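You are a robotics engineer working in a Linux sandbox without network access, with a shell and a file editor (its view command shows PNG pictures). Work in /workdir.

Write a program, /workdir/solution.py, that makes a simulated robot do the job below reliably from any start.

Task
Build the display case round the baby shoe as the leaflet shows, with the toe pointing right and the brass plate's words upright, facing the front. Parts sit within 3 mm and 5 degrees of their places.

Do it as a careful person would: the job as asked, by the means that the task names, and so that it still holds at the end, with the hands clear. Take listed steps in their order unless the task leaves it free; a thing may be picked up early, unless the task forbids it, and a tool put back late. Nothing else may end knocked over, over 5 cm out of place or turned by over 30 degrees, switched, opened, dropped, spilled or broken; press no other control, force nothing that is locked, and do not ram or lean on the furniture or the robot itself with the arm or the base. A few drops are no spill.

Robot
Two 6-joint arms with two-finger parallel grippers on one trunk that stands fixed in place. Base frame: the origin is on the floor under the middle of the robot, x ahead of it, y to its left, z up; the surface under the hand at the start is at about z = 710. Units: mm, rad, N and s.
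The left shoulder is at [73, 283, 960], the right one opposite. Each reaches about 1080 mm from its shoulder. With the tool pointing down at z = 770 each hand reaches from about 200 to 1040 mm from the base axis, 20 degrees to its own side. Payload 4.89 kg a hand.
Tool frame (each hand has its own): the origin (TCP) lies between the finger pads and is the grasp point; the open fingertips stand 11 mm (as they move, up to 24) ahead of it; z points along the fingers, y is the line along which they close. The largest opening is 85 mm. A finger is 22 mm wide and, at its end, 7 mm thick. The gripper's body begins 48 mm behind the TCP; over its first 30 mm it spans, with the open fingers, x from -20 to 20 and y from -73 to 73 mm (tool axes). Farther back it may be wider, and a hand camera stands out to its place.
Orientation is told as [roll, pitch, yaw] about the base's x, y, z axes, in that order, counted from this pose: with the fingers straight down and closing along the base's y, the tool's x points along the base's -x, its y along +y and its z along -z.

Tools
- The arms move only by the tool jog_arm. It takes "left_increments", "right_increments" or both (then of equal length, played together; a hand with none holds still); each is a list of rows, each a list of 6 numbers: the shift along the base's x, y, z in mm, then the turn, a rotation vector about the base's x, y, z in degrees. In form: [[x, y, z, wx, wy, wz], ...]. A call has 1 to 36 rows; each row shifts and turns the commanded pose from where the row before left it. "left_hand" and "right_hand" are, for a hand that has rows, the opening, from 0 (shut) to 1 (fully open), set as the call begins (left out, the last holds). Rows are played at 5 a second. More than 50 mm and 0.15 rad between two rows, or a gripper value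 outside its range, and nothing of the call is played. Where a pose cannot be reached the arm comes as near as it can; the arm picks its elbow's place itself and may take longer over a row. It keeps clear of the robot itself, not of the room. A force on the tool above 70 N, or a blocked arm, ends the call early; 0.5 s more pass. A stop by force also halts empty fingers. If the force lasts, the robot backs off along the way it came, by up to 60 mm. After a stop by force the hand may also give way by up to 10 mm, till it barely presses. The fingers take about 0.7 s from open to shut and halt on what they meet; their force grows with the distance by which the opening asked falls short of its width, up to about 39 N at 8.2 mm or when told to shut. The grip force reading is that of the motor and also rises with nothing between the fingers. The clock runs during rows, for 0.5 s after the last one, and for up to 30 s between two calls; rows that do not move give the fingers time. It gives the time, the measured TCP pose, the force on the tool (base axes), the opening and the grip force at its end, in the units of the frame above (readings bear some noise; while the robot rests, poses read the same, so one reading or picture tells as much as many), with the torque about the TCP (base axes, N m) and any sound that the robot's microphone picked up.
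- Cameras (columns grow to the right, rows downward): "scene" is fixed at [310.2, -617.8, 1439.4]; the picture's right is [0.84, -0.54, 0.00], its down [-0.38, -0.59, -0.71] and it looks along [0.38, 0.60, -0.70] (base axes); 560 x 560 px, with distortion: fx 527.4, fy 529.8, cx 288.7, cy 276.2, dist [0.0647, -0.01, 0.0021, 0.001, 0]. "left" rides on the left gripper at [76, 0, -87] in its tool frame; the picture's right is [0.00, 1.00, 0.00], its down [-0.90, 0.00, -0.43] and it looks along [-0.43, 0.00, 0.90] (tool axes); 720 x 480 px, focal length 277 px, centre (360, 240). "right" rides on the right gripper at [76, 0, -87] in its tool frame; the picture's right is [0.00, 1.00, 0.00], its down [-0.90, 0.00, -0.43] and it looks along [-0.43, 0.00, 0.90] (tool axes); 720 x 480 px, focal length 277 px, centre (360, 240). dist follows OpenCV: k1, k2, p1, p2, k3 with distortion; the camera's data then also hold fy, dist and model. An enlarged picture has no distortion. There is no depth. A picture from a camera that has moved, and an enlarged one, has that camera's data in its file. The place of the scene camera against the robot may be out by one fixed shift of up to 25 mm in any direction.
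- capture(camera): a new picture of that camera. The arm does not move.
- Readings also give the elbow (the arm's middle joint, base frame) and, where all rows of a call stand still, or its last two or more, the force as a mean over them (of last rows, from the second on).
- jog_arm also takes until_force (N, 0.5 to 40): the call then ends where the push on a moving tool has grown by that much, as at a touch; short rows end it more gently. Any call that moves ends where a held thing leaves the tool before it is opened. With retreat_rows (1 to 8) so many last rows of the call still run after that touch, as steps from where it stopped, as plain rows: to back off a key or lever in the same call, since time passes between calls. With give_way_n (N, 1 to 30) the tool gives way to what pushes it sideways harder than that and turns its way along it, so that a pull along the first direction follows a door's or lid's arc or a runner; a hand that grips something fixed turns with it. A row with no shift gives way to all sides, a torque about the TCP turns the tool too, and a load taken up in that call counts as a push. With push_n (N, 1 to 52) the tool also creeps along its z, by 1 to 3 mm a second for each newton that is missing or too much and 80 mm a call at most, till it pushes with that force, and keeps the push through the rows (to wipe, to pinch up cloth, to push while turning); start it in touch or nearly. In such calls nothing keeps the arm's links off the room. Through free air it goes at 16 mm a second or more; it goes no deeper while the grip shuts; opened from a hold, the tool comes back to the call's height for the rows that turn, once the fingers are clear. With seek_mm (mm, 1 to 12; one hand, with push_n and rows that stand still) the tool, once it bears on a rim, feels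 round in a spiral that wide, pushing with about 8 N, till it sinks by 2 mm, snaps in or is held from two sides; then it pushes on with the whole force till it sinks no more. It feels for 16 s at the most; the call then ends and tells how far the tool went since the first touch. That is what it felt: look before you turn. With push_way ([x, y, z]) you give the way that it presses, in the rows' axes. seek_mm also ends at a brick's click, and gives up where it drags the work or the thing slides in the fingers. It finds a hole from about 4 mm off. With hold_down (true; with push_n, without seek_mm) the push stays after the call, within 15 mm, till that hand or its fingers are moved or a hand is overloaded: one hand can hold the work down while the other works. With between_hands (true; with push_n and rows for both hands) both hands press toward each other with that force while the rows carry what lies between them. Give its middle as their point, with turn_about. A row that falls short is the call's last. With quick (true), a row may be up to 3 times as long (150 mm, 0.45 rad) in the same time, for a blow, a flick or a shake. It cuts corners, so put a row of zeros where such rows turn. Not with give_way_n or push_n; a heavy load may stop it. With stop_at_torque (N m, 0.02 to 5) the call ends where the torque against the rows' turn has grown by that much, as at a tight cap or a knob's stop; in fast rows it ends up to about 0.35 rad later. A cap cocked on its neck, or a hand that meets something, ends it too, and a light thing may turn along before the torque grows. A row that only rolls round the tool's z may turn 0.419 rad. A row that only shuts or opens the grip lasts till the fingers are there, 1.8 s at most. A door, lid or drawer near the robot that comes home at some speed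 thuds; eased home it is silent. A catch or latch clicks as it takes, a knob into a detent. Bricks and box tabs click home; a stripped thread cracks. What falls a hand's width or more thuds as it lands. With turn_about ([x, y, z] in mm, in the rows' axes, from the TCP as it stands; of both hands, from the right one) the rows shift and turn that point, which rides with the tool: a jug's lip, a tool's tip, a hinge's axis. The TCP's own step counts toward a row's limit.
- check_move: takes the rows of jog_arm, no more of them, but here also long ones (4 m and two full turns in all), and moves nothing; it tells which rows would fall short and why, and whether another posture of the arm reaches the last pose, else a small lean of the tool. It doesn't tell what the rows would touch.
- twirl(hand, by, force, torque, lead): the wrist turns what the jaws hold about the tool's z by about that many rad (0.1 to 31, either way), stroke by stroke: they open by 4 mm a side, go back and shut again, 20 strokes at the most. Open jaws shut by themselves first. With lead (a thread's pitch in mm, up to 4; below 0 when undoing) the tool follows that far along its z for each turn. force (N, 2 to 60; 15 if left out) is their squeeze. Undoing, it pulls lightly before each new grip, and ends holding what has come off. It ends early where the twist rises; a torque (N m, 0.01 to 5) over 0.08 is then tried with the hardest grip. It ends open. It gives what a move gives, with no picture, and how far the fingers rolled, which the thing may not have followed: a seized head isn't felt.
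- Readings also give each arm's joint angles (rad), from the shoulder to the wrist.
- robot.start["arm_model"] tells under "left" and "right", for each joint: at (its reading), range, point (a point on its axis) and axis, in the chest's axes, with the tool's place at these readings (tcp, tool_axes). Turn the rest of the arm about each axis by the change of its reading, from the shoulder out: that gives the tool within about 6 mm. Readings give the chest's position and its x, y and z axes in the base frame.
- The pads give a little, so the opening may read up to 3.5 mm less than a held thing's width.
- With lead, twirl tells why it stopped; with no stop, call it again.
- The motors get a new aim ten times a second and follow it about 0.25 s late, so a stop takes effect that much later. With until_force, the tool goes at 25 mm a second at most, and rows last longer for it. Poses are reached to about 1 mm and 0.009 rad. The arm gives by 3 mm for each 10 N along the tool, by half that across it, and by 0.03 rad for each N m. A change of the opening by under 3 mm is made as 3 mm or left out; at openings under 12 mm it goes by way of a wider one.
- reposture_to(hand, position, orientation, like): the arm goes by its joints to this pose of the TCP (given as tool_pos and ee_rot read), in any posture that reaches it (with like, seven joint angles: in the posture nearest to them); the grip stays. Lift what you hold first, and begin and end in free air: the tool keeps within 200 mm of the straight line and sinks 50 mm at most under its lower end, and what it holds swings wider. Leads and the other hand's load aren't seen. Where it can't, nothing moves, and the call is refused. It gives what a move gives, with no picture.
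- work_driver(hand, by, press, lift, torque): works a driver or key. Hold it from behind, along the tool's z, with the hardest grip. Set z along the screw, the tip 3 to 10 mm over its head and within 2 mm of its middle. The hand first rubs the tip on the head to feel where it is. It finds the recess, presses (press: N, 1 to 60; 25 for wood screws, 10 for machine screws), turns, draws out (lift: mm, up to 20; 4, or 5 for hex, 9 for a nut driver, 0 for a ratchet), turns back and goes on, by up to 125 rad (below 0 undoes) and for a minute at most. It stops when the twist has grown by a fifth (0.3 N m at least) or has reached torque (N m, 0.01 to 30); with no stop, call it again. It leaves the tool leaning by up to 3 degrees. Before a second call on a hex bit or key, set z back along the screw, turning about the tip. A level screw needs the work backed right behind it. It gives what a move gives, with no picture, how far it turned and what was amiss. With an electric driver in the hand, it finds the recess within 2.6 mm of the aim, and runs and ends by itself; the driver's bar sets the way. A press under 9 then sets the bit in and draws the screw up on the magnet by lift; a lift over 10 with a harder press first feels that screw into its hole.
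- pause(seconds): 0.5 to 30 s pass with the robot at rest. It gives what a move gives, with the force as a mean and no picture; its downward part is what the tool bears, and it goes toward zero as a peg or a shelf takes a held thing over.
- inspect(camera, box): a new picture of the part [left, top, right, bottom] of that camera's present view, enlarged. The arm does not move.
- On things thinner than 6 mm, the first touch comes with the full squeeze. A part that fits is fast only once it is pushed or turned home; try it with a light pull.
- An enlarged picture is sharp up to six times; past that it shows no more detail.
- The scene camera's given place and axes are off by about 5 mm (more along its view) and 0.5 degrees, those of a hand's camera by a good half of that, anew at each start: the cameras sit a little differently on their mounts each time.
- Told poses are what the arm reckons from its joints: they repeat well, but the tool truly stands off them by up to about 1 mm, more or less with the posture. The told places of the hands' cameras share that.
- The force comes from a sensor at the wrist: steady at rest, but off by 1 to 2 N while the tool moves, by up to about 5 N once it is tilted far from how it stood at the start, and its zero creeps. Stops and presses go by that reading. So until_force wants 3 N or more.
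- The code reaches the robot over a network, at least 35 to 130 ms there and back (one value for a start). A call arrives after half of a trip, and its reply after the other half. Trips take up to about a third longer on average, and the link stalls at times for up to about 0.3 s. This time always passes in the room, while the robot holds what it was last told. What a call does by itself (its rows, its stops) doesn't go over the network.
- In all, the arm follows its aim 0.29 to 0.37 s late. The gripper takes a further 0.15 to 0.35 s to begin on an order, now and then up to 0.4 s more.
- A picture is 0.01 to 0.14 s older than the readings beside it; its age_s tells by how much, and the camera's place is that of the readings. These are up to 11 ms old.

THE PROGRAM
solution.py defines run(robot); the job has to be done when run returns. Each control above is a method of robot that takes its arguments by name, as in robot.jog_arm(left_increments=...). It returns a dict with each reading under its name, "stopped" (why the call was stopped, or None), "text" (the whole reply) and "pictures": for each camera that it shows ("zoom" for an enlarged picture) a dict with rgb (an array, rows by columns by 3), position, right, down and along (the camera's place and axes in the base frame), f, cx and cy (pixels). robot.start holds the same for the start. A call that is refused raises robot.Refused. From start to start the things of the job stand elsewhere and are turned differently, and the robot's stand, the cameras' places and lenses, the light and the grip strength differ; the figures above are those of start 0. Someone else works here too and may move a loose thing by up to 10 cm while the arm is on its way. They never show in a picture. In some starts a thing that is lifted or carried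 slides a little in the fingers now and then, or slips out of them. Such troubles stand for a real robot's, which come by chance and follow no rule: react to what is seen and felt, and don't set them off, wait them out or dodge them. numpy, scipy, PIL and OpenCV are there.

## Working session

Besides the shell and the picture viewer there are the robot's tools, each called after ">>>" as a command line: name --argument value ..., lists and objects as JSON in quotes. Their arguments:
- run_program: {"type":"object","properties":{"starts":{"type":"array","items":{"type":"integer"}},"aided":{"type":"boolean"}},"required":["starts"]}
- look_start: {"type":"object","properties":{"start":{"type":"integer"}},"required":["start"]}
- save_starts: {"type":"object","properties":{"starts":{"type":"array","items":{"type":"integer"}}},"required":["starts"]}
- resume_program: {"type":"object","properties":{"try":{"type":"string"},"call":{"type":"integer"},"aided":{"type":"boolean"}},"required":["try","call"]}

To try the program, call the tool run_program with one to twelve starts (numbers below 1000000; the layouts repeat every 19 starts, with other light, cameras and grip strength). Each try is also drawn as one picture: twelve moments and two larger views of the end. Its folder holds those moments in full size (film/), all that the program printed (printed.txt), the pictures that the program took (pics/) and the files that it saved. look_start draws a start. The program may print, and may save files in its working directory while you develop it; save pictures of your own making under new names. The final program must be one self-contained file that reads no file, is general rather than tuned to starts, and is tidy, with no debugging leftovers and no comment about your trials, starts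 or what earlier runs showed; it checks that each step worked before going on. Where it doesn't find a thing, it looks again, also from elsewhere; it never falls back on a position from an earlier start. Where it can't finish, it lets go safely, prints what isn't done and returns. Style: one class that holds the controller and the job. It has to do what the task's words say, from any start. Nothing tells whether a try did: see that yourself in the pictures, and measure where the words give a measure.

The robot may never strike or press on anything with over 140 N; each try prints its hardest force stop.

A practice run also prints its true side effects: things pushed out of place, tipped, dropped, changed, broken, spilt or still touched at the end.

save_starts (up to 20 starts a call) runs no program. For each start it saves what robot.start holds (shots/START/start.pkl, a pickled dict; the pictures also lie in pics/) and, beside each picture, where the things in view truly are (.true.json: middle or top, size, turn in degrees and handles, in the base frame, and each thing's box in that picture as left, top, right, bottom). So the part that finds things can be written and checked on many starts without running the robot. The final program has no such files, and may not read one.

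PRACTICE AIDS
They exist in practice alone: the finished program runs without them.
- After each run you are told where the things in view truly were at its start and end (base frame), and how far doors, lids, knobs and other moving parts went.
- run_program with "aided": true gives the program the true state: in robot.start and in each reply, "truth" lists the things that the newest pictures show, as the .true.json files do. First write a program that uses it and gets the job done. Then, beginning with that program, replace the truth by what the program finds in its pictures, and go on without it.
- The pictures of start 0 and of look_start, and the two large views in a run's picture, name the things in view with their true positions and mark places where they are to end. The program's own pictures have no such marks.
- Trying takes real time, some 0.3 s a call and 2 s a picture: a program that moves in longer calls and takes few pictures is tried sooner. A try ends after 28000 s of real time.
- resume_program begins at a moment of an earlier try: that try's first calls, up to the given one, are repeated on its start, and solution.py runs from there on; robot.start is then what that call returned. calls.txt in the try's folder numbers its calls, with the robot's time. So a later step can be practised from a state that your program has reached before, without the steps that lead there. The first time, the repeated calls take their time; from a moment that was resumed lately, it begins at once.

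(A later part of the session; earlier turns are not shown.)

```bash
cd /workdir; cat src/60_build.py
```

```text
    # ------------------------------------------------------------ picking and carrying

    def pick(self, part, plan, look):
        """Takes the part, if asked after looking at it from above and once more from close by."""
        hand, grip, part.pose = plan.hand, plan.grip, plan.start
        self.travel(hand, backed(part.pose @ grip.approach))
        self.set_jaws(hand, grip.opening)
        for slack in (6.0, 3.0):
            if look:
                self.confirm(hand, part, slack)
            target = part.pose @ grip.approach
            if not self.steer(hand, backed(target), pace=5, until_force=6):
                break
        else:
            self.steer(hand, target, pace=3, until_force=5)
        if not alike(self.read_pose(hand), target, 3, 3):
            self.failed_grips.append(target)
            self.move(hand, backed(self.read_pose(hand), 20), pace=8)
            raise self.lose(part, "has something in the fingers' way")
        if grip.shallow:
            self.graze(hand, grip)
        self.close_jaws(hand, part, grip)
        pose = inv(self.read_pose(hand)) @ target @ inv(grip.pose)
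        pose[1, 3] -= apply(pose @ grip.pose, [0, 0, -12])[1]
        self.held = SimpleNamespace(part=part, hand=hand, grip=grip, pose=pose, stuck=False)
        if not max(EMPTY_OPENING, 0.75 * grip.width) < self.opening(hand) < grip.opening - 4:
            self.failed_grips.append(target)
            self.let_go()
            raise self.lose(part, "is not between the jaws")

    def close_jaws(self, hand, part, grip):
        """Shuts the jaws; on the soft shoe only till they hold it, for a hard grip would squash it to one side."""
        for opening in np.arange(grip.width - 3, 0, -3) if part is self.shoe else [0]:
            self.set_jaws(hand, opening)
            if self.reading[f"{hand}_gripper_force"] > 2.5:
                break

    def graze(self, hand, grip):
        """Feels for the ground beside a flat part, and rises so far that the closing fingertips just clear it."""
        growth = (fingertip_lead(grip.width) - fingertip_lead(grip.opening)) * self.read_pose(hand)[2, 2]
        self.shift(hand, [0, 0, -growth - 4.5], pace=0.5, until_force=3.5)
        self.shift(hand, [0, 0, growth + 0.5], pace=1)

    def held_pose(self):
        return self.read_pose(self.held.hand) @ self.held.pose

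    def carry(self, goal):
        hand, path = self.held.hand, self.route(goal)
        if not (self.shift(hand, [0, 0, 18], pace=4, until_force=20) and self.move(hand, *path, pace=20)):
            raise RuntimeError(f"the way of the {self.held.part.name} was cut short")

    def let_go(self):
        hand = self.held.hand
        self.set_jaws(hand, self.held.grip.opening)
        self.held = None
        self.move(hand, backed(self.read_pose(hand), 45), pace=8)
        self.cross(hand)

    # ------------------------------------------------------------ fitting

    def sight_held(self, hand):
        """A picture of the held part from either hand, and the plinth's pose
        as the edges that will guide the part show it in that picture."""
        part = self.held.part
        part.pose = self.held_pose()
        self.confirm(hand, self.plinth)
        mouth = shifted(part.place, [0, 0, part.kind.entry])
        guides = guide_shape(apply(mouth, corners_of(np.eye(4), part.kind.bounds) * [1, 1, 0]))
        others = self.screens(self.plinth, *(self.posts if mouth[2, 3] > POST_HEIGHT / 2 else ()))
        view = self.look(hand, [*corners_of(part.pose, part.kind.bounds, 10), *apply(self.plinth.pose, guides.points)])
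        pose = sweep([view], guides, self.plinth.pose, mouth, {0: (1.6, 0.2), 1: (1.6, 0.2), 5: (0.009, 0.003)}, others)
        fit = refine([view], guides, pose, mouth, np.array([1, 1, 0.05, 1e-4, 1e-4, 0.003]), others, self.plinth.pose)
        if fit.count < 50:
            return view, self.plinth.pose
        if fit.support < 0.7:
            raise RuntimeError(f"the place of the {part.name} is not in order")
        return view, fit.pose

    def measure_held(self):
        """Finds how the part sits in the fingers; it may have slid or swung in the plane of the pads.
        A hand's own camera sees a sheet edge on, so the other hand looks at it too, from the side.
        Gives the pose of the plinth to aim by."""
        part, hand = self.held.part, self.held.hand
        sides = []
        if is_sheet(part) or part is self.shoe:
            other = OTHER[hand]
            middle = corners_of(self.held_pose(), part.kind.bounds).mean(0)
            self.cross(other, self.vantage(other, middle, 390, yaw_of(self.plinth.pose) - SIDE[other] * 55, -50))
            sides.append(self.sight_held(other))
            self.park(other)
        view, base = self.sight_held(hand)
        views = [view] + [side._replace(pose=base @ inv(seen) @ side.pose) for side, seen in sides]
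        shape, others, pivot = part.kind.pressed, self.screens(part), inv(self.held.pose) @ frame((0, 0, -12))
        loose = 0.05 if part is self.shoe or part is self.lid else 0.005
        best = Fit(part.pose, 0.0, 0)
        for shift, swing, swung in ((2.5, 0.025, 0), (9, 0.15, 0), *((18, 0.3, k / 3) for k in (0, 1, -1, 2, -2, 3, -3))):
            if swung and best.support > 0.65:
                break
            spans = {0: (shift, shift / 12), 2: (shift, shift / 12), 4: (swing, swing / 12)}
            spans.update({5: (0.08, 0.02)} if loose > 0.01 else {1: (1.5, 0.5)})
            guess = changed(part.pose, pivot, [0, 0, 0, 0, swung, 0])
            fit = refine(views, shape, sweep(views, shape, guess, pivot, spans, others), pivot,
                         np.array([4, 1, 4, loose, 0.1, loose]), others, guess)
            if fit.support > best.support + 0.04:
                best = fit
        if self.opening(hand) < EMPTY_OPENING or not self.convincing(views[-1], part, best, others):
            raise RuntimeError(f"the {part.name} is not seen in the fingers")
        part.pose, self.held.pose = best.pose, self.held.pose @ inv(part.pose) @ best.pose
        return base

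    def line_up(self, place):
        """Gives the held part's seat, once the part is seen to hang over it."""
        part, hand, grip = self.held.part, self.held.hand, self.held.grip
        for _ in range(4):
            seat = self.measure_held() @ place
            hover = shifted(seat, [0, 0, part.kind.entry + 12])
            if not (alike(inv(self.held.pose), grip.pose, 18, 10)
                    and self.has_room(hand, part, grip, seat @ inv(self.held.pose), -2)):
                raise RuntimeError(f"the {part.name} has slid too far in the fingers")
            miss = delta_of(inv(hover) @ part.pose)
            if norm(miss[:2]) < 4 and abs(miss[2]) < 9 and norm(miss[3:]) < (0.035 if part is self.shoe else 0.02):
                return seat
            if not (self.guide(raised(hover, part.pose[2, 3]), 4) and self.guide(hover, 4)):
                raise RuntimeError(f"the {part.name} met something over its place")
        raise RuntimeError(f"the {part.name} does not come to rest in the fingers")

    def guide(self, pose, pace, force=5.0):
        """Brings the held part to a pose, stopping at a touch."""
        return self.steer(self.held.hand, pose @ inv(self.held.pose), self.held.pose[:3, 3], pace=pace, until_force=force)

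    def held_miss(self, seat):
        return (self.held_pose() - seat)[:3, 3]

    def hover_at(self, pose):
        """Brings the held part to a pose in free air, from above, as exactly as the arm can."""
        for again in range(3):
            if again:
                self.shift(self.held.hand, [0, 0, 4], pace=4)
            if not self.guide(pose, 3):
                return False
            if norm(self.held_miss(pose)[:2]) < 0.45:
                break
        return True

    def thread_pane(self, seat):
        """Runs a pane down its grooves: one corner first, then against that post, then the other corner.
        It must hang free all the way, for a push on a corner would turn it in the fingers."""
        hand, half = self.held.hand, self.held.part.kind.bounds[0, 1, 1]
        side = np.sign(apply(inv(self.held.pose) @ self.mount(hand), [0, 0, 0])[1])
        lean = frame(roll=-side * np.degrees(2.6 / half)) @ frame((0, -side * half, 0))
        if not self.hover_at(seat @ frame((0, side * (half - 1.5), POST_HEIGHT + 3)) @ lean):
            return False
        limit = self.upthrust(hand) + 2.0
        for offset in ([0, 0, -6.5], 2.8 * side * seat[:3, 1], [0, 0, -6]):
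            if not self.shift(hand, offset, pace=1, until_force=4) or self.upthrust(hand) > limit:
                return False
        return (self.guide(shifted(seat, [0, 0, POST_HEIGHT - 11]), 1.5, 4) and self.upthrust(hand) < limit
                and self.shift(hand, [0, 0, -10], pace=1.5, until_force=4) and self.upthrust(hand) < limit
                and self.shift(hand, [0, 0, 14 - self.held_miss(seat)[2]], pace=3, until_force=5))

    def insert(self, seat):
        """Lowers the held part till it is felt to rest, and more firmly if it hangs on a bevel;
        tells whether it came to its seat."""
        part = self.held.part
        if self.thread_pane(seat) if is_pane(part) else self.hover_at(shifted(seat, [0, 0, part.kind.entry + 3])):
            for force in (5, 12)[:1 if is_pane(part) else 2]:
                self.shift(self.held.hand, [0, 0, -3.5 - self.held_miss(seat)[2]], pace=0.8, until_force=force)
                if self.held_miss(seat)[2] < 2.2:
                    break
        return self.held_miss(seat)[2] < (20 if is_pane(part) else 2.8 if part.kind.entry else 4.0)

    def put(self, place):
        part, hand = self.held.part, self.held.hand
        self.carry(self.plinth.pose @ shifted(place, [0, 0, part.kind.entry + HEADROOM + 1]))
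        for aside in (0, 0, 0.8, -0.8):
            seat = self.line_up(place)
            if self.insert(seat @ frame((aside, 0, 0))):
                part.pose = seat
                self.let_go()
                return
            self.shift(hand, [0, 0, part.kind.entry + 10 - self.held_miss(seat)[2]], pace=4)
        raise RuntimeError(f"the {part.name} does not go into its place")

    def check(self, hand, part):
        """Looks whether the part that was let go sits in its place, the plate with its words to the front."""
        corners = corners_of(part.pose, part.kind.bounds)
        side = np.sign(part.place[1, 3]) or SIDE[hand]
        self.cross(hand, self.vantage(hand, corners.mean(0), 300, yaw_of(self.plinth.pose) - side * 35, -15))
        part.fitted = True
        self.confirm(hand, self.plinth)
        self.confirm(hand, part)
        if not self.in_place(part):
            raise self.lose(part, "sits off its place")
        if part is self.plate and lettering([self.look(hand, corners)], part.kind.shape, part.pose) <= 1:
            raise self.lose(part, "does not show its words")

    def install(self, part, plan):
        place = inv(self.plinth.pose) @ plan.end
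        self.pick(part, plan, True)
        self.put(place)
        self.check(plan.hand, part)
        if all(other.fitted != (other is self.lid) for other in self.parts):
            self.doubtful.append(self.plinth)

    # ------------------------------------------------------------ setting parts right

    def lower(self, depth):
        """Lowers the held part till it touches; gives the height of the hand."""
        self.shift(self.held.hand, [0, 0, -depth], pace=1.5, until_force=4)
        if self.opening(self.held.hand) < EMPTY_OPENING:
            raise RuntimeError(f"the {self.held.part.name} has slipped out")
        return self.read_pose(self.held.hand)[2, 3]

    def set_down(self, rest):
        """Sets the held part down on a board. A sheet is felt into its rack, at the spot where it goes deepest."""
        part, hand = self.held.part, self.held.hand
        self.carry(shifted(rest, [0, 0, 2 * HEADROOM]))
        floor, heights = (rest @ inv(self.held.pose))[2, 3], {}
        asides = (0, 0.9, -0.9, 1.8, -1.8, 2.7, -2.7) if is_sheet(part) and abs(rest[2, 0]) < 0.5 else ()
        for aside in (*asides, None):
            offset = min(heights, key=heights.get, default=0) if aside is None else aside
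            self.hover_at(shifted(rest @ frame((offset, 0, 0)), [0, 0, self.held_miss(rest)[2] - 3]))
            heights[offset] = self.lower(self.held_miss(rest)[2] + 20)
            if aside is None or heights[offset] < floor + 6:
                break
            self.shift(hand, [0, 0, 8], pace=4)
        part.pose, part.lost = self.held_pose(), True
        self.let_go()

    def rescue(self, part):
        """Brings a part from any pose to a better one on a board; tells whether there was a way."""
        plan = self.plan_rescue(part)
        if plan:
            part.fitted = False
            self.pick(part, plan, False)
            self.set_down(plan.end)
        return bool(plan)

    def empty_hand(self):
        """Sets what is still held down on a board or, failing that, gently on what is below it."""
        part, hand = self.held.part, self.held.hand
        self.set_jaws(hand, 0)
        if self.opening(hand) > EMPTY_OPENING:
            grip = self.held.grip._replace(pose=inv(self.held.pose))
            for rests in () if self.held.stuck else self.rests(part):
                if plan := self.plan(part, [Plan(0, hand, None, grip, None)], rests, -2):
                    self.held.stuck = True
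                    self.set_down(plan.end)
                    return
            self.lower(corners_of(self.held_pose(), part.kind.bounds)[:, 2].min() - TABLE_HEIGHT + 20)
        part.pose, part.lost = self.held_pose(), True
        self.let_go()

    # ------------------------------------------------------------ bringing things within reach

    def shortfall(self, base, placed):
        """How far the plinth or a board has to come forward for the hands to reach the parts at their poses."""
        def reached(distance, part, pose):
            pose = shifted(pose, (5 - distance) * base.pose[:3, 0])
            return any(self.can_work(self.nearer_hand(part.pose[:3, 3]), pose @ turn @ grip.pose)
                       for grip, turn in product(part.kind.grips, part.kind.turns) if grip.rank == 0)

        return next((d for d in range(0, 200, 10) if all(reached(d, *pair) for pair in placed)), 0)

    def pull_plinth(self, distance):
        """Draws the plinth nearer by its slot."""
        hand = self.nearer_hand(self.plinth.pose[:3, 3])
        grip = frame((SLOT_X, 0, 26.5), -90 * SIDE[hand])
        self.travel(hand, self.plinth.pose @ grip)
        self.set_jaws(hand, 26)
        for slack, height in ((6.0, 40), (3.0, 0)):
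            self.confirm(hand, self.plinth, slack)
            if not self.steer(hand, shifted(self.plinth.pose @ grip, [0, 0, height]), pace=4, until_force=6):
                raise self.lose(self.plinth, "has something in the fingers' way")
        self.set_jaws(hand, 0)
        before = self.read_pose(hand)
        if self.opening(hand) > EMPTY_OPENING:
            self.shift(hand, -distance * self.plinth.pose[:3, 0], pace=5, until_force=35)
        self.set_jaws(hand, 26)
        self.note(self.plinth, shifted(self.plinth.pose, (self.read_pose(hand) - before)[:3, 3] * [1, 1, 0]))
        self.cross(hand)
        self.confirm(hand, self.plinth, 6.0)

    def slide_board(self, hand, distance):
        """Slides a board along itself, with two fingertips pressed on its free front part."""
        board = self.boards[hand]
        spots_to_press = [board.pose @ frame((x, 0, fingertip_lead(FULL_OPENING) + 10)) for x in (-100, -130, -70, -40)]
        pose = next((pose for pose in spots_to_press if self.clear(self.arm(hand, pose, FULL_OPENING), 5)), None)
        if pose is None:
            raise RuntimeError(f"there is no room to slide the {board.name}")
        self.travel(hand, pose)
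        self.set_jaws(hand, FULL_OPENING)
        if not self.move(hand, pose, pace=5, until_force=6):
            raise self.lose(board, "has something in the fingers' way")
        self.shift(hand, [0, 0, -15], pace=1, until_force=6)
        self.move(hand, push_n=15)
        self.shift(hand, distance * board.pose[:3, 0], pace=4, push_n=15)
        self.cross(hand)
        self.note(board, board.pose @ frame((distance, 0, 0)))
        self.review(board)

    # ------------------------------------------------------------ the whole job

    def advance(self, part):
        """Fits the part, or first does what stands in the way of that."""
        seat = self.plinth.pose @ part.place
        spans = [(shifted(pose, [0, 0, 15]), part.kind.bounds) for pose in (part.pose, seat)]
        later = self.parts[:[other.name for other in self.parts].index(part.name):-1]
        nearness = [min(gap(span, (other.pose, other.kind.bounds)) for span in spans) for other in later]
        suspects = [other for other, room in zip(later, nearness) if room < 30]
        if min(nearness, default=0) > -4.5:
            for least in (1.5, -1.0):
                if plan := self.plan(part, self.takings(part, part.pose, part.kind.grips, least), [seat], least):
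                    self.install(part, plan)
                    return
            hand = self.nearer_hand(part.pose[:3, 3])
            racked = any(alike(self.boards[hand].pose @ frame(site) @ turn, part.pose, 10, 8)
                         for (side, site), turn in product(RACK_SITES, part.kind.turns) if side == hand)
            if racked and (distance := self.shortfall(self.boards[hand], [(other, other.pose) for other in (part, *later)])):
                self.slides.append((hand, distance))
                self.slide_board(hand, -distance)
                return
            if any(self.takings(part, seat, part.kind.grips, -1.0)):
                suspects.insert(0, part)
        if not any(self.rescue(other) for other in suspects):
            raise self.lose(part, "lies where no grip can take it")

    def step(self):
        """Does the next thing that the job calls for; tells whether nothing was left to do."""
        lost = [item for item in self.things if item.lost]
        todo = [part for part in self.parts if not part.fitted]
        if self.held:
            self.empty_hand()
        elif self.unsurveyed and not self.plinth.lost:
            self.survey(self.unsurveyed[0])
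            del self.unsurveyed[0]
        elif lost:
            self.find(lost[0])
        elif self.doubtful:
            self.review(self.doubtful.pop())
        elif todo:
            seats = [(part, self.plinth.pose @ part.place) for part in todo]
            if len(todo) > 4 and (distance := self.shortfall(self.plinth, seats)):
                self.pull_plinth(distance + 5)
            else:
                self.advance(todo[0])
        elif self.slides:
            self.slide_board(*self.slides.pop())
        else:
            return True
        return False

    def build(self):
        """Works step by step; after a setback it looks at everything again before it goes on."""
        setbacks = []
        for _ in range(MAX_STEPS):
            try:
                if self.step():
                    break
            except (RuntimeError, self.robot.Refused) as trouble:
                setbacks.append(str(trouble))
                self.doubtful = self.known(*self.parts)
                if setbacks.count(str(trouble)) >= MAX_SETBACKS:
                    break
        self.withdraw()
        missing = [part.name for part in self.parts if not part.fitted]
        if missing:
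            print(f"Not fitted: {', '.join(missing)}.", *(f"Last trouble: {reason}." for reason in setbacks[-1:]))

    def withdraw(self):
        """Leaves both hands empty and clear of the work."""
        for hand in (*SIDE, *SIDE):
            try:
                if self.held:
                    self.empty_hand()
                self.park(hand)
            except (RuntimeError, self.robot.Refused) as trouble:
                print(f"While withdrawing: {trouble}.")


def run(robot):
    CaseBuilder(robot).build()
```

```bash
cd /workdir; cat src/00_head.py src/25_kit.py src/40_base.py
```

```text
"""Builds the display case round the baby shoe."""
from collections import namedtuple
from functools import cache
from itertools import product
from types import SimpleNamespace

import cv2
import numpy as np
from numpy.linalg import inv, norm
from scipy.interpolate import CubicSpline
from scipy.ndimage import distance_transform_edt, gaussian_filter1d, maximum_filter, uniform_filter1d
from scipy.optimize import least_squares
from scipy.spatial.transform import Rotation

SIDE = {"left": 1, "right": -1}
OTHER = {"left": "right", "right": "left"}
FULL_OPENING, EMPTY_OPENING = 85.0, 1.2
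ARM_STRETCH, WRIST_OFFSET, WRIST_LINK, WRIST_TO_TCP = 808.0, 127.0, 100.0, 242.0
MAX_TILT, MAX_ROLL = 62.0, 168.0
TABLE_HEIGHT, SAFE_HEIGHT, HEADROOM = 710.0, 866.0, 17.0
MAX_STEPS, MAX_SETBACKS = 200, 6

Shape = namedtuple("Shape", "points ways faces solids spots")
Kind = namedtuple("Kind", "shape outline pressed bounds turns aliases entry grips spare_grips rests")
Grip = namedtuple("Grip", "rank pose approach width opening shallow")
View = namedtuple("View", "image pose f centre screens")
Fit = namedtuple("Fit", "pose support count")
Plan = namedtuple("Plan", "cost hand start grip end")


def grips(anchors, width, pitches, bites=(12,), skews=(0,), yaws=(0,), play=14):
    """Grips, best first. At an anchor the jaws close along its y, and the fingertips reach past it by the bite.
    With a skew the hand comes in rolled against the part, which then swings into line as it is lifted."""
    found = []
    for rank, (bite, skew, pitch, anchor) in enumerate(product(bites, skews, pitches, anchors)):
        depth = bite + 11 * abs(np.sin(np.radians(pitch)))
        middle = frame((0, 0, depth / 2 - fingertip_lead(width)))
        opening = width + play + (depth + 1) * abs(np.tan(np.radians(skew)))
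        for yaw in yaws:
            pose = anchor @ frame(pitch=pitch) @ frame((0, 0, fingertip_lead(width) - bite), yaw)
            found.append(Grip(rank, pose, pose @ middle @ frame(roll=skew) @ inv(middle), width, opening, False))
    return found


def rated(candidates, bounds):
    """Those grips that get hold of the part, ranked by how much of it the pads cover and how well it balances."""
    middle, found = corners_of(np.eye(4), bounds).mean(0), []
    for grip in candidates:
        tip = -fingertip_lead(grip.width)
        cover = -gap((grip.pose, np.array([solid(11, 100, tip, tip + 37)])), (np.eye(4), bounds))
        if cover > 1.2:
            rank = 20 / min(cover, 20) + tilt_of(inv(grip.pose) @ grip.approach) / 10
            found.append(grip._replace(rank=rank + norm(apply(grip.pose, [0, 0, tip]) - middle) / 40, shallow=cover < 4))
    return found


def turns(yaws, rolls=(0,), height=0.0):
    """Turns about a part's middle; a roll of 180 puts it upside down."""
    return [frame((0, 0, height * roll / 180), yaw, 0, roll) for roll, yaw in product(rolls, yaws)]


def postures(pitches=(0,), rolls=(0,), yaws=range(0, 360, 30)):
    return [frame((0, 0, 0), *angles) for angles in product(yaws, pitches, rolls)]


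def kind(shape, bounds, **traits):
    """A sort of thing. outline: what a search looks for; pressed: its shape in a grip; bounds: the room it takes;
    turns: those that leave it the same; aliases: those that only a close look tells apart; entry: the height over
    its seat at which it enters; grips: those to fit it with; spare_grips: those to take it up from any pose;
    rests: groups of sites and postures to set it down in, best first."""
    bounds = np.array(bounds, float)
    plain = Kind(shape, shape, shape, bounds, turns([0]), turns([0]), 0.0, [], [], [])._replace(**traits)
    return plain._replace(spare_grips=rated(plain.spare_grips, bounds))


def box_kind(shape, hx, hy, height, **traits):
    outline = make_shape(block_edges(hx, hy, 0, height), [], 3.0, paint=shape.spots)
    return kind(shape, [solid(hx, hy, 0, height)], outline=outline, **traits)


def rim_anchors(half, height):
    """Anchors along the top edge and one side edge of a sheet."""
    top = [frame((0, y, height), -90) for y in np.linspace(10 - half, half - 10, round(half / 15))]
    side = [frame((0, half, z), -90, -90) for z in np.linspace(10, height - 10, max(1, round(height / 30)))]
    return top + side


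def rim_grips(anchors):
    return (grips(anchors, 3, range(-60, 61, 15), (20, 10, 3), play=10)
            + grips(anchors, 3, range(-45, 46, 15), (14, 8, 4), (-36, -24, -12, 12, 24, 36), play=6))


def pane_kind(half, colour, offsets):
    return box_kind(sheet_shape(half, 99, colour), 1.5, half, 99, turns=turns((0, 180), (0, 180), 99), entry=POST_HEIGHT,
                    grips=grips([frame((0, y, 86), -90) for y in offsets], 3, (-25, -35, -12)),
                    spare_grips=rim_grips(rim_anchors(half, 99)),
                    rests=[(RACK_SITES[:4], postures(yaws=[0])), (RACK_SITES[:4], postures(rolls=[90], yaws=[0]))])


def plate_kind():
    flips = turns((0, 180), (0, 180), 32)
    by_its_ends = grips([frame((0, 0, z)) for z in (8, 16, 24)], 70, range(-165, 181, 15), range(-10, 13, 2),
                        yaws=(0, 180), play=11)
    return box_kind(sheet_shape(35, 32, BRASS), 1.5, 35, 32, aliases=flips, entry=9,
                    grips=grips([frame((0, 0, 30.5))], 3, [0], yaws=(-90, 90)),
                    spare_grips=by_its_ends + rim_grips([flip @ anchor for flip, anchor in product(flips, rim_anchors(35, 32))]),
                    rests=[(RACK_SITES, postures(yaws=(0, 180))),
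                           (OPEN_SITES, postures([90], yaws=(-105, 105)) + postures([-90], yaws=(-75, 75))),
                           (RACK_SITES, postures(rolls=(-90, 90), yaws=(0, 180)))])


def post_kind():
    return box_kind(post_shape(), 9, 9, POST_HEIGHT, turns=turns(range(0, 360, 90)), entry=10,
                    aliases=turns([0], (0, 180), POST_HEIGHT), grips=grips([frame((0, 0, 86))], 18, (-25, -35, -12, -45)),
                    spare_grips=grips([frame((0, 0, z)) for z in range(14, 87, 18)], 18, range(-165, 181, 15),
                                      (12, 7, 3, 0, -4), play=10),
                    rests=[(OPEN_SITES, postures(yaws=(0, 30, 60))), (OPEN_SITES, postures([90], yaws=(-105, 105)))])


def pad_kind():
    across = grips([frame((0, y, 9)) for y in range(-54, 55, 18)], 58, range(-90, 91, 15), (6, 0, -5))
    by_its_faces = grips([frame((29, y, 9), 90, 0, 90) for y in (-30, 0, 30)], PAD_HEIGHT, (-30, 0, 30), [20])
    return kind(pad_shape(), [solid(29, 67, 0, PAD_HEIGHT)], turns=turns((0, 180), (0, 180), PAD_HEIGHT), entry=5,
                grips=grips([frame((0, y, 19.4), -90) for y in (0, -12, 12, -24, 24, -36, 36)], 58, [0]),
                spare_grips=across + by_its_faces,
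                rests=[(OPEN_SITES, postures(yaws=(-30, 0, 30))), (OPEN_SITES, postures([45]))])


def shoe_kind():
    across = grips([frame((-2, y, 19)) for y in (0, 12, 30)], 39, range(-165, 181, 15), (12, 4), (-15, 0, 15), (0, 180), 26)
    by_its_sole = grips([frame((0, y, 18), yaw, 0, 90) for y, yaw in product((-15, 0), (-90, 90))], 36, (-30, 0, 30),
                        (12, 4), (-15, 0, 15), (0, 180), 34)
    return kind(shoe_shape(), [solid(26.5, 30, 0, 30, 0, -30), solid(20, 30, 0, 50, -1, 30)], pressed=shoe_shape(0.95),
                grips=[grip for yaw in (-90, 90) for grip in grips([frame((-1.4, y, 19), yaw) for y in (0, 12)], 41.5, (0, -15), play=24)],
                spare_grips=across + by_its_sole,
                rests=[(OPEN_SITES, postures()), (OPEN_SITES, postures((-30, 30)) + postures(rolls=(-35, 35))),
                       (OPEN_SITES, postures(rolls=(-70, 70)))])


def lid_kind():
    return kind(lid_shape(), [solid(64.5, 102.5, 0, 14), solid(12, 12, 14, 37)], turns=turns((0, 180)),
                aliases=turns([0], (0, 180), 14), entry=LID_SKIRT,
                grips=[grip for yaw in (0, 90) for grip in grips([frame((0, 0, 31), yaw)], 24, (-20, -30, -8))],
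                spare_grips=grips([frame((0, 0, 31), yaw) for yaw in range(0, 180, 15)], 24, range(-50, 51, 10), (12, 6)),
                rests=[([LID_SITE], postures(yaws=(-20, 0, 20))), ([LID_SITE], postures((-20, 0, 20), (-20, 0, 20)))])


def thing(name, sort, place=None, home=None):
    """One thing, with its place on the plinth and the site where it comes packed."""
    return SimpleNamespace(name=name, kind=sort, place=place, home=home, pose=None, lost=True, fitted=False)


def is_sheet(item):
    return item.kind.bounds[0, 1, 0] - item.kind.bounds[0, 0, 0] < 4


def is_pane(item):
    return item.kind.entry == POST_HEIGHT


def make_plinth():
    fittings = [solid(12.5, 12.5, 0, 10, x, y) for x, y in rectangle(SOCKET_X, SOCKET_Y)]
    fittings += [solid(32.8, 70.8, 0, 5), solid(5, 38.8, 0, 9, SLOT_X), solid(80, 112, -PLINTH_HEIGHT, 0, -8)]
    return thing("plinth", kind(plinth_shape(), fittings, outline=stone_shape()))


def make_board(side):
    shape = board_shape(side)
    return thing(f"{side} board", kind(shape, [*shape.solids, solid(150, 120, -BOARD_HEIGHT, 0)]))


def make_parts():
    """The parts in the leaflet's order."""
    post, short_pane = post_kind(), pane_kind(44.5, GLASS, (5,))
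    return [thing("felt pad", pad_kind(), frame(), ("left", (-110, -35, 0))),
            thing("brass plate", plate_kind(), frame((SLOT_X, 0, 0)), RACK_SITES[4]),
            thing("baby shoe", shoe_kind(), frame((0, 0, PAD_HEIGHT))),
            thing("back right post", post, frame((SOCKET_X, -SOCKET_Y, 0)), ("left", (-40, -90, 0))),
            thing("back left post", post, frame((SOCKET_X, SOCKET_Y, 0)), ("left", (-40, -30, 0))),
            thing("front right post", post, frame((-SOCKET_X, -SOCKET_Y, 0)), ("left", (-40, 30, 0))),
            thing("front left post", post, frame((-SOCKET_X, SOCKET_Y, 0)), ("left", (-40, 90, 0))),
            thing("long pane", pane_kind(82.5, GLASS, (30, 10)), frame((-SOCKET_X, 0, 0)), RACK_SITES[2]),
            thing("back panel", pane_kind(82.5, BLUE, (30, 10)), frame((SOCKET_X, 0, 0)), RACK_SITES[3]),
            thing("right pane", short_pane, frame((0, -SOCKET_Y, 0), 90), RACK_SITES[1]),
            thing("left pane", short_pane, frame((0, SOCKET_Y, 0), 90), RACK_SITES[0]),
            thing("lid", lid_kind(), frame((0, 0, POST_HEIGHT - LID_SKIRT)), LID_SITE)]


# ---------------------------------------------------------------- the job

class CaseBuilder:
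    """Drives both arms and builds the case. A step that goes wrong raises RuntimeError and is tried anew."""

    def __init__(self, robot):
        self.robot = robot
        self.reading = robot.start
        self.mounts = {hand: [] for hand in SIDE}
        self.lens_offset = {hand: np.eye(4) for hand in SIDE}
        self.table = {hand: TABLE_HEIGHT for hand in SIDE}
        self.lens = {hand: robot.start["pictures"][hand] for hand in SIDE}
        for hand in SIDE:
            self.note_camera(hand, self.lens[hand])
        self.plinth, self.boards, self.parts = make_plinth(), {side: make_board(side) for side in SIDE}, make_parts()
        self.plate, self.shoe, self.posts, self.lid = self.parts[1], self.parts[2], self.parts[3:7], self.parts[-1]
        self.bases = [self.plinth, *self.boards.values()]
        self.things = self.bases + self.parts
        self.unsurveyed = ["right", "left"]
        self.doubtful = []
        self.held = None
        self.failed_grips = []
        self.slides = []

    # ------------------------------------------------------------ moving

    def read_pose(self, hand):
        roll, pitch, yaw = np.degrees(self.reading[f"{hand}_ee_rot"])
        return frame(self.reading[f"{hand}_tool_pos"], yaw, pitch, roll)

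    def opening(self, hand):
        return self.reading[f"{hand}_grip_width"]

    def upthrust(self, hand):
        return self.reading[f"{hand}_contact_force"][2]

    def play(self, hand, rows, **options):
        """Plays rows in as many calls as they need; tells whether all of them ran in full."""
        for k in range(0, len(rows), 36):
            self.reading = self.robot.jog_arm(**{f"{hand}_increments": rows[k:k + 36]}, **options)
            if self.reading["stopped"] or any(key.startswith(f"{hand} hand ") for key in self.reading):
                return False
        return True

    def move(self, hand, *goals, pace=40.0, **options):
        """Moves through the goals at the pace (mm a row) and lets the arm settle."""
        rows, pose = [], self.read_pose(hand)
        for goal in goals:
            for step in between(pose, goal, pace):
                turn = Rotation.from_matrix(step[:3, :3] @ pose[:3, :3].T).as_rotvec(degrees=True)
                rows.append(np.r_[step[:3, 3] - pose[:3, 3], turn].tolist())
                pose = step
        return self.play(hand, rows + [[0.0] * 6] * 2, **options)

    def shift(self, hand, offset, **options):
        return self.move(hand, shifted(self.read_pose(hand), offset), **options)

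    def steer(self, hand, goal, point=(0, 0, 0), **options):
        """Brings a point that rides with the hand to where the goal puts it.
        A turn too small for the arm to make is left out."""
        now = self.read_pose(hand)
        if norm(delta_of(inv(now) @ goal)[3:]) < 0.008:
            return self.shift(hand, apply(goal, point) - apply(now, point), **options)
        return self.move(hand, goal, **options)

    def set_jaws(self, hand, opening):
        self.play(hand, [[0.0] * 6] * 4, **{f"{hand}_hand": float(np.clip(opening / FULL_OPENING, 0, 1))})

    def aloft(self, hand, pose):
        """The pose, lifted till hand and wrist pass over everything."""
        lowest = min(apply(at, list(product(*box.T)))[:, 2].min() for at, boxes in self.arm(hand, pose, 20) for box in boxes)
        tops = [corners_of(item.pose, item.kind.bounds)[:, 2].max() + 12 for item in self.known()]
        return shifted(pose, [0, 0, max(lowest, SAFE_HEIGHT, *tops) - lowest])

    def cross(self, hand, *goals):
        """Lifts a hand to a safe height and takes it to poses at or above that."""
        if not self.move(hand, *(self.aloft(hand, pose) for pose in (self.read_pose(hand), *goals))):
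            raise RuntimeError(f"the {hand} arm was stopped on its way")

    def park(self, hand):
        rest = frame((420, SIDE[hand] * 520, 1000))
        if not alike(self.read_pose(hand), rest, 10, 5):
            self.cross(hand, rest)

    def travel(self, hand, goal):
        self.park(OTHER[hand])
        self.cross(hand, goal)

    def shoulder(self, hand):
        return np.add(self.robot.start["chest position"], self.robot.start["arm_model"][hand]["point"][0])

    def wrist(self, hand, pose):
        """The pose of the link behind the hand: x runs along it to the hand, y along the elbow's axis."""
        wrist = shifted(pose, WRIST_TO_TCP * pose[:3, 2])
        x, y, _ = wrist[:3, 3] - self.shoulder(hand)
        heading = np.arctan2(y, x) + SIDE[hand] * np.arcsin(min(1, WRIST_OFFSET / np.hypot(x, y)))
        forward = np.array([np.cos(heading), np.sin(heading), 0])
        return frame(wrist[:3, 3], *np.degrees([heading, np.arctan2(forward @ pose[:3, 2], pose[2, 2])]))

    def arm(self, hand, pose, opening):
        """The bodies of a hand and its wrist."""
        return [(pose, hand_solids(round(opening))), (self.wrist(hand, pose), wrist_solids(SIDE[hand]))]

    def in_reach(self, hand, pose):
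        wrist, yaw = self.wrist(hand, pose), yaw_of(pose)
        stretch = norm(apply(wrist, [-WRIST_LINK, SIDE[hand] * WRIST_OFFSET, 0]) - self.shoulder(hand))
        roll = yaw + wrap(-yaw_of(inv(pose) @ wrist) - yaw)
        return max(abs(yaw), abs(roll)) < MAX_ROLL and tilt_of(pose) < MAX_TILT and stretch <= ARM_STRETCH

    # ------------------------------------------------------------ looking

    def note_camera(self, hand, picture):
        """Gives the camera's told pose, and notes how it sits on the hand."""
        pose = frame(picture["position"])
        pose[:3, :3] = Rotation.from_matrix(np.stack([picture[k] for k in ("right", "down", "along")], 1)).as_matrix()
        if len(self.mounts[hand]) < 12:
            self.mounts[hand].append(inv(self.read_pose(hand)) @ pose)
        return pose

    def mount(self, hand):
        """The camera's true pose in the hand's frame."""
        first = self.mounts[hand][0]
        return first @ nudge(np.mean([delta_of(inv(first) @ m) for m in self.mounts[hand]], 0)) @ self.lens_offset[hand]

    def look(self, hand, points):
        """A picture from the hand's camera, enlarged on the points to at most four pixels a millimetre."""
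        lens = self.lens[hand]
        size = np.array(lens["rgb"].shape[1::-1])
        whole = View(None, self.read_pose(hand) @ self.mount(hand), lens["f"], np.array([lens["cx"], lens["cy"]]), ())
        pixels, depths = project(whole, points)
        low, high = np.clip([pixels.min(0) - 8, pixels.max(0) + 8], 0, size)
        share = np.clip(max(*(high - low) / size, lens["f"] / np.median(depths) / 4), 1 / 6, 1)
        span = np.minimum(np.ceil(share * size / [3, 2]) * [3, 2], size)
        corner = np.clip(np.rint((low + high - span) / 2), 0, size - span)
        picture = self.robot.inspect(camera=hand, box=[int(v) for v in (*corner, *(corner + span))])["pictures"]["zoom"]
        pose = self.note_camera(hand, picture) @ self.lens_offset[hand]
        image = cv2.GaussianBlur(picture["rgb"].astype(np.float32), (0, 0), 0.7)
        screens = [(pose @ inv(self.mount(hand)), hand_solids(self.opening(hand))[1:]),
                   (self.read_pose(OTHER[hand]), hand_solids(self.opening(OTHER[hand])))]
        return View(image, pose, picture["f"], np.array([picture["cx"], picture["cy"]]) - 0.5, screens)

    def vantage(self, hand, point, distance, yaw=0.0, pitch=0.0):
        """A pose in reach that shows the point clear of the fingers; if need be the hand leans back, and turns less."""
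        for share, farther, lean in product((1, 0.8, 0.6, 0.3), (0, 100), range(0, 45, 3)):
            pose = frame((0, 0, 0), share * yaw, pitch - lean)
            pose[:3, 3] = point - apply(pose @ self.mount(hand), (distance + farther) * np.array([0, -0.26, 0.966]))
            if self.in_reach(hand, pose) and self.in_reach(hand, self.aloft(hand, pose)):
                return pose
        raise RuntimeError(f"the {hand} camera cannot be brought to look there")

    def look_round(self, points, distance):
        """Pictures of the points from several sides."""
        middle = np.mean(points, 0)
        hand, poses, views = self.nearer_hand(middle), [], []
        for yaw, pitch in ((100, -20), (50, -25), (0, 0), (0, -35), (-50, -25), (-95, -20)):
            pose = self.vantage(hand, middle, distance, -SIDE[hand] * yaw, pitch)
            if not any(alike(pose, other, 30, 10) for other in poses):
                self.travel(hand, pose)
                if not poses:
                    self.set_jaws(hand, FULL_OPENING)
                poses.append(pose)
                views.append(self.look(hand, points))
        return views

    def nearer_hand(self, point):
        return "left" if point[1] > (0 if self.plinth.pose is None else self.plinth.pose[1, 3] / 2) else "right"
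```

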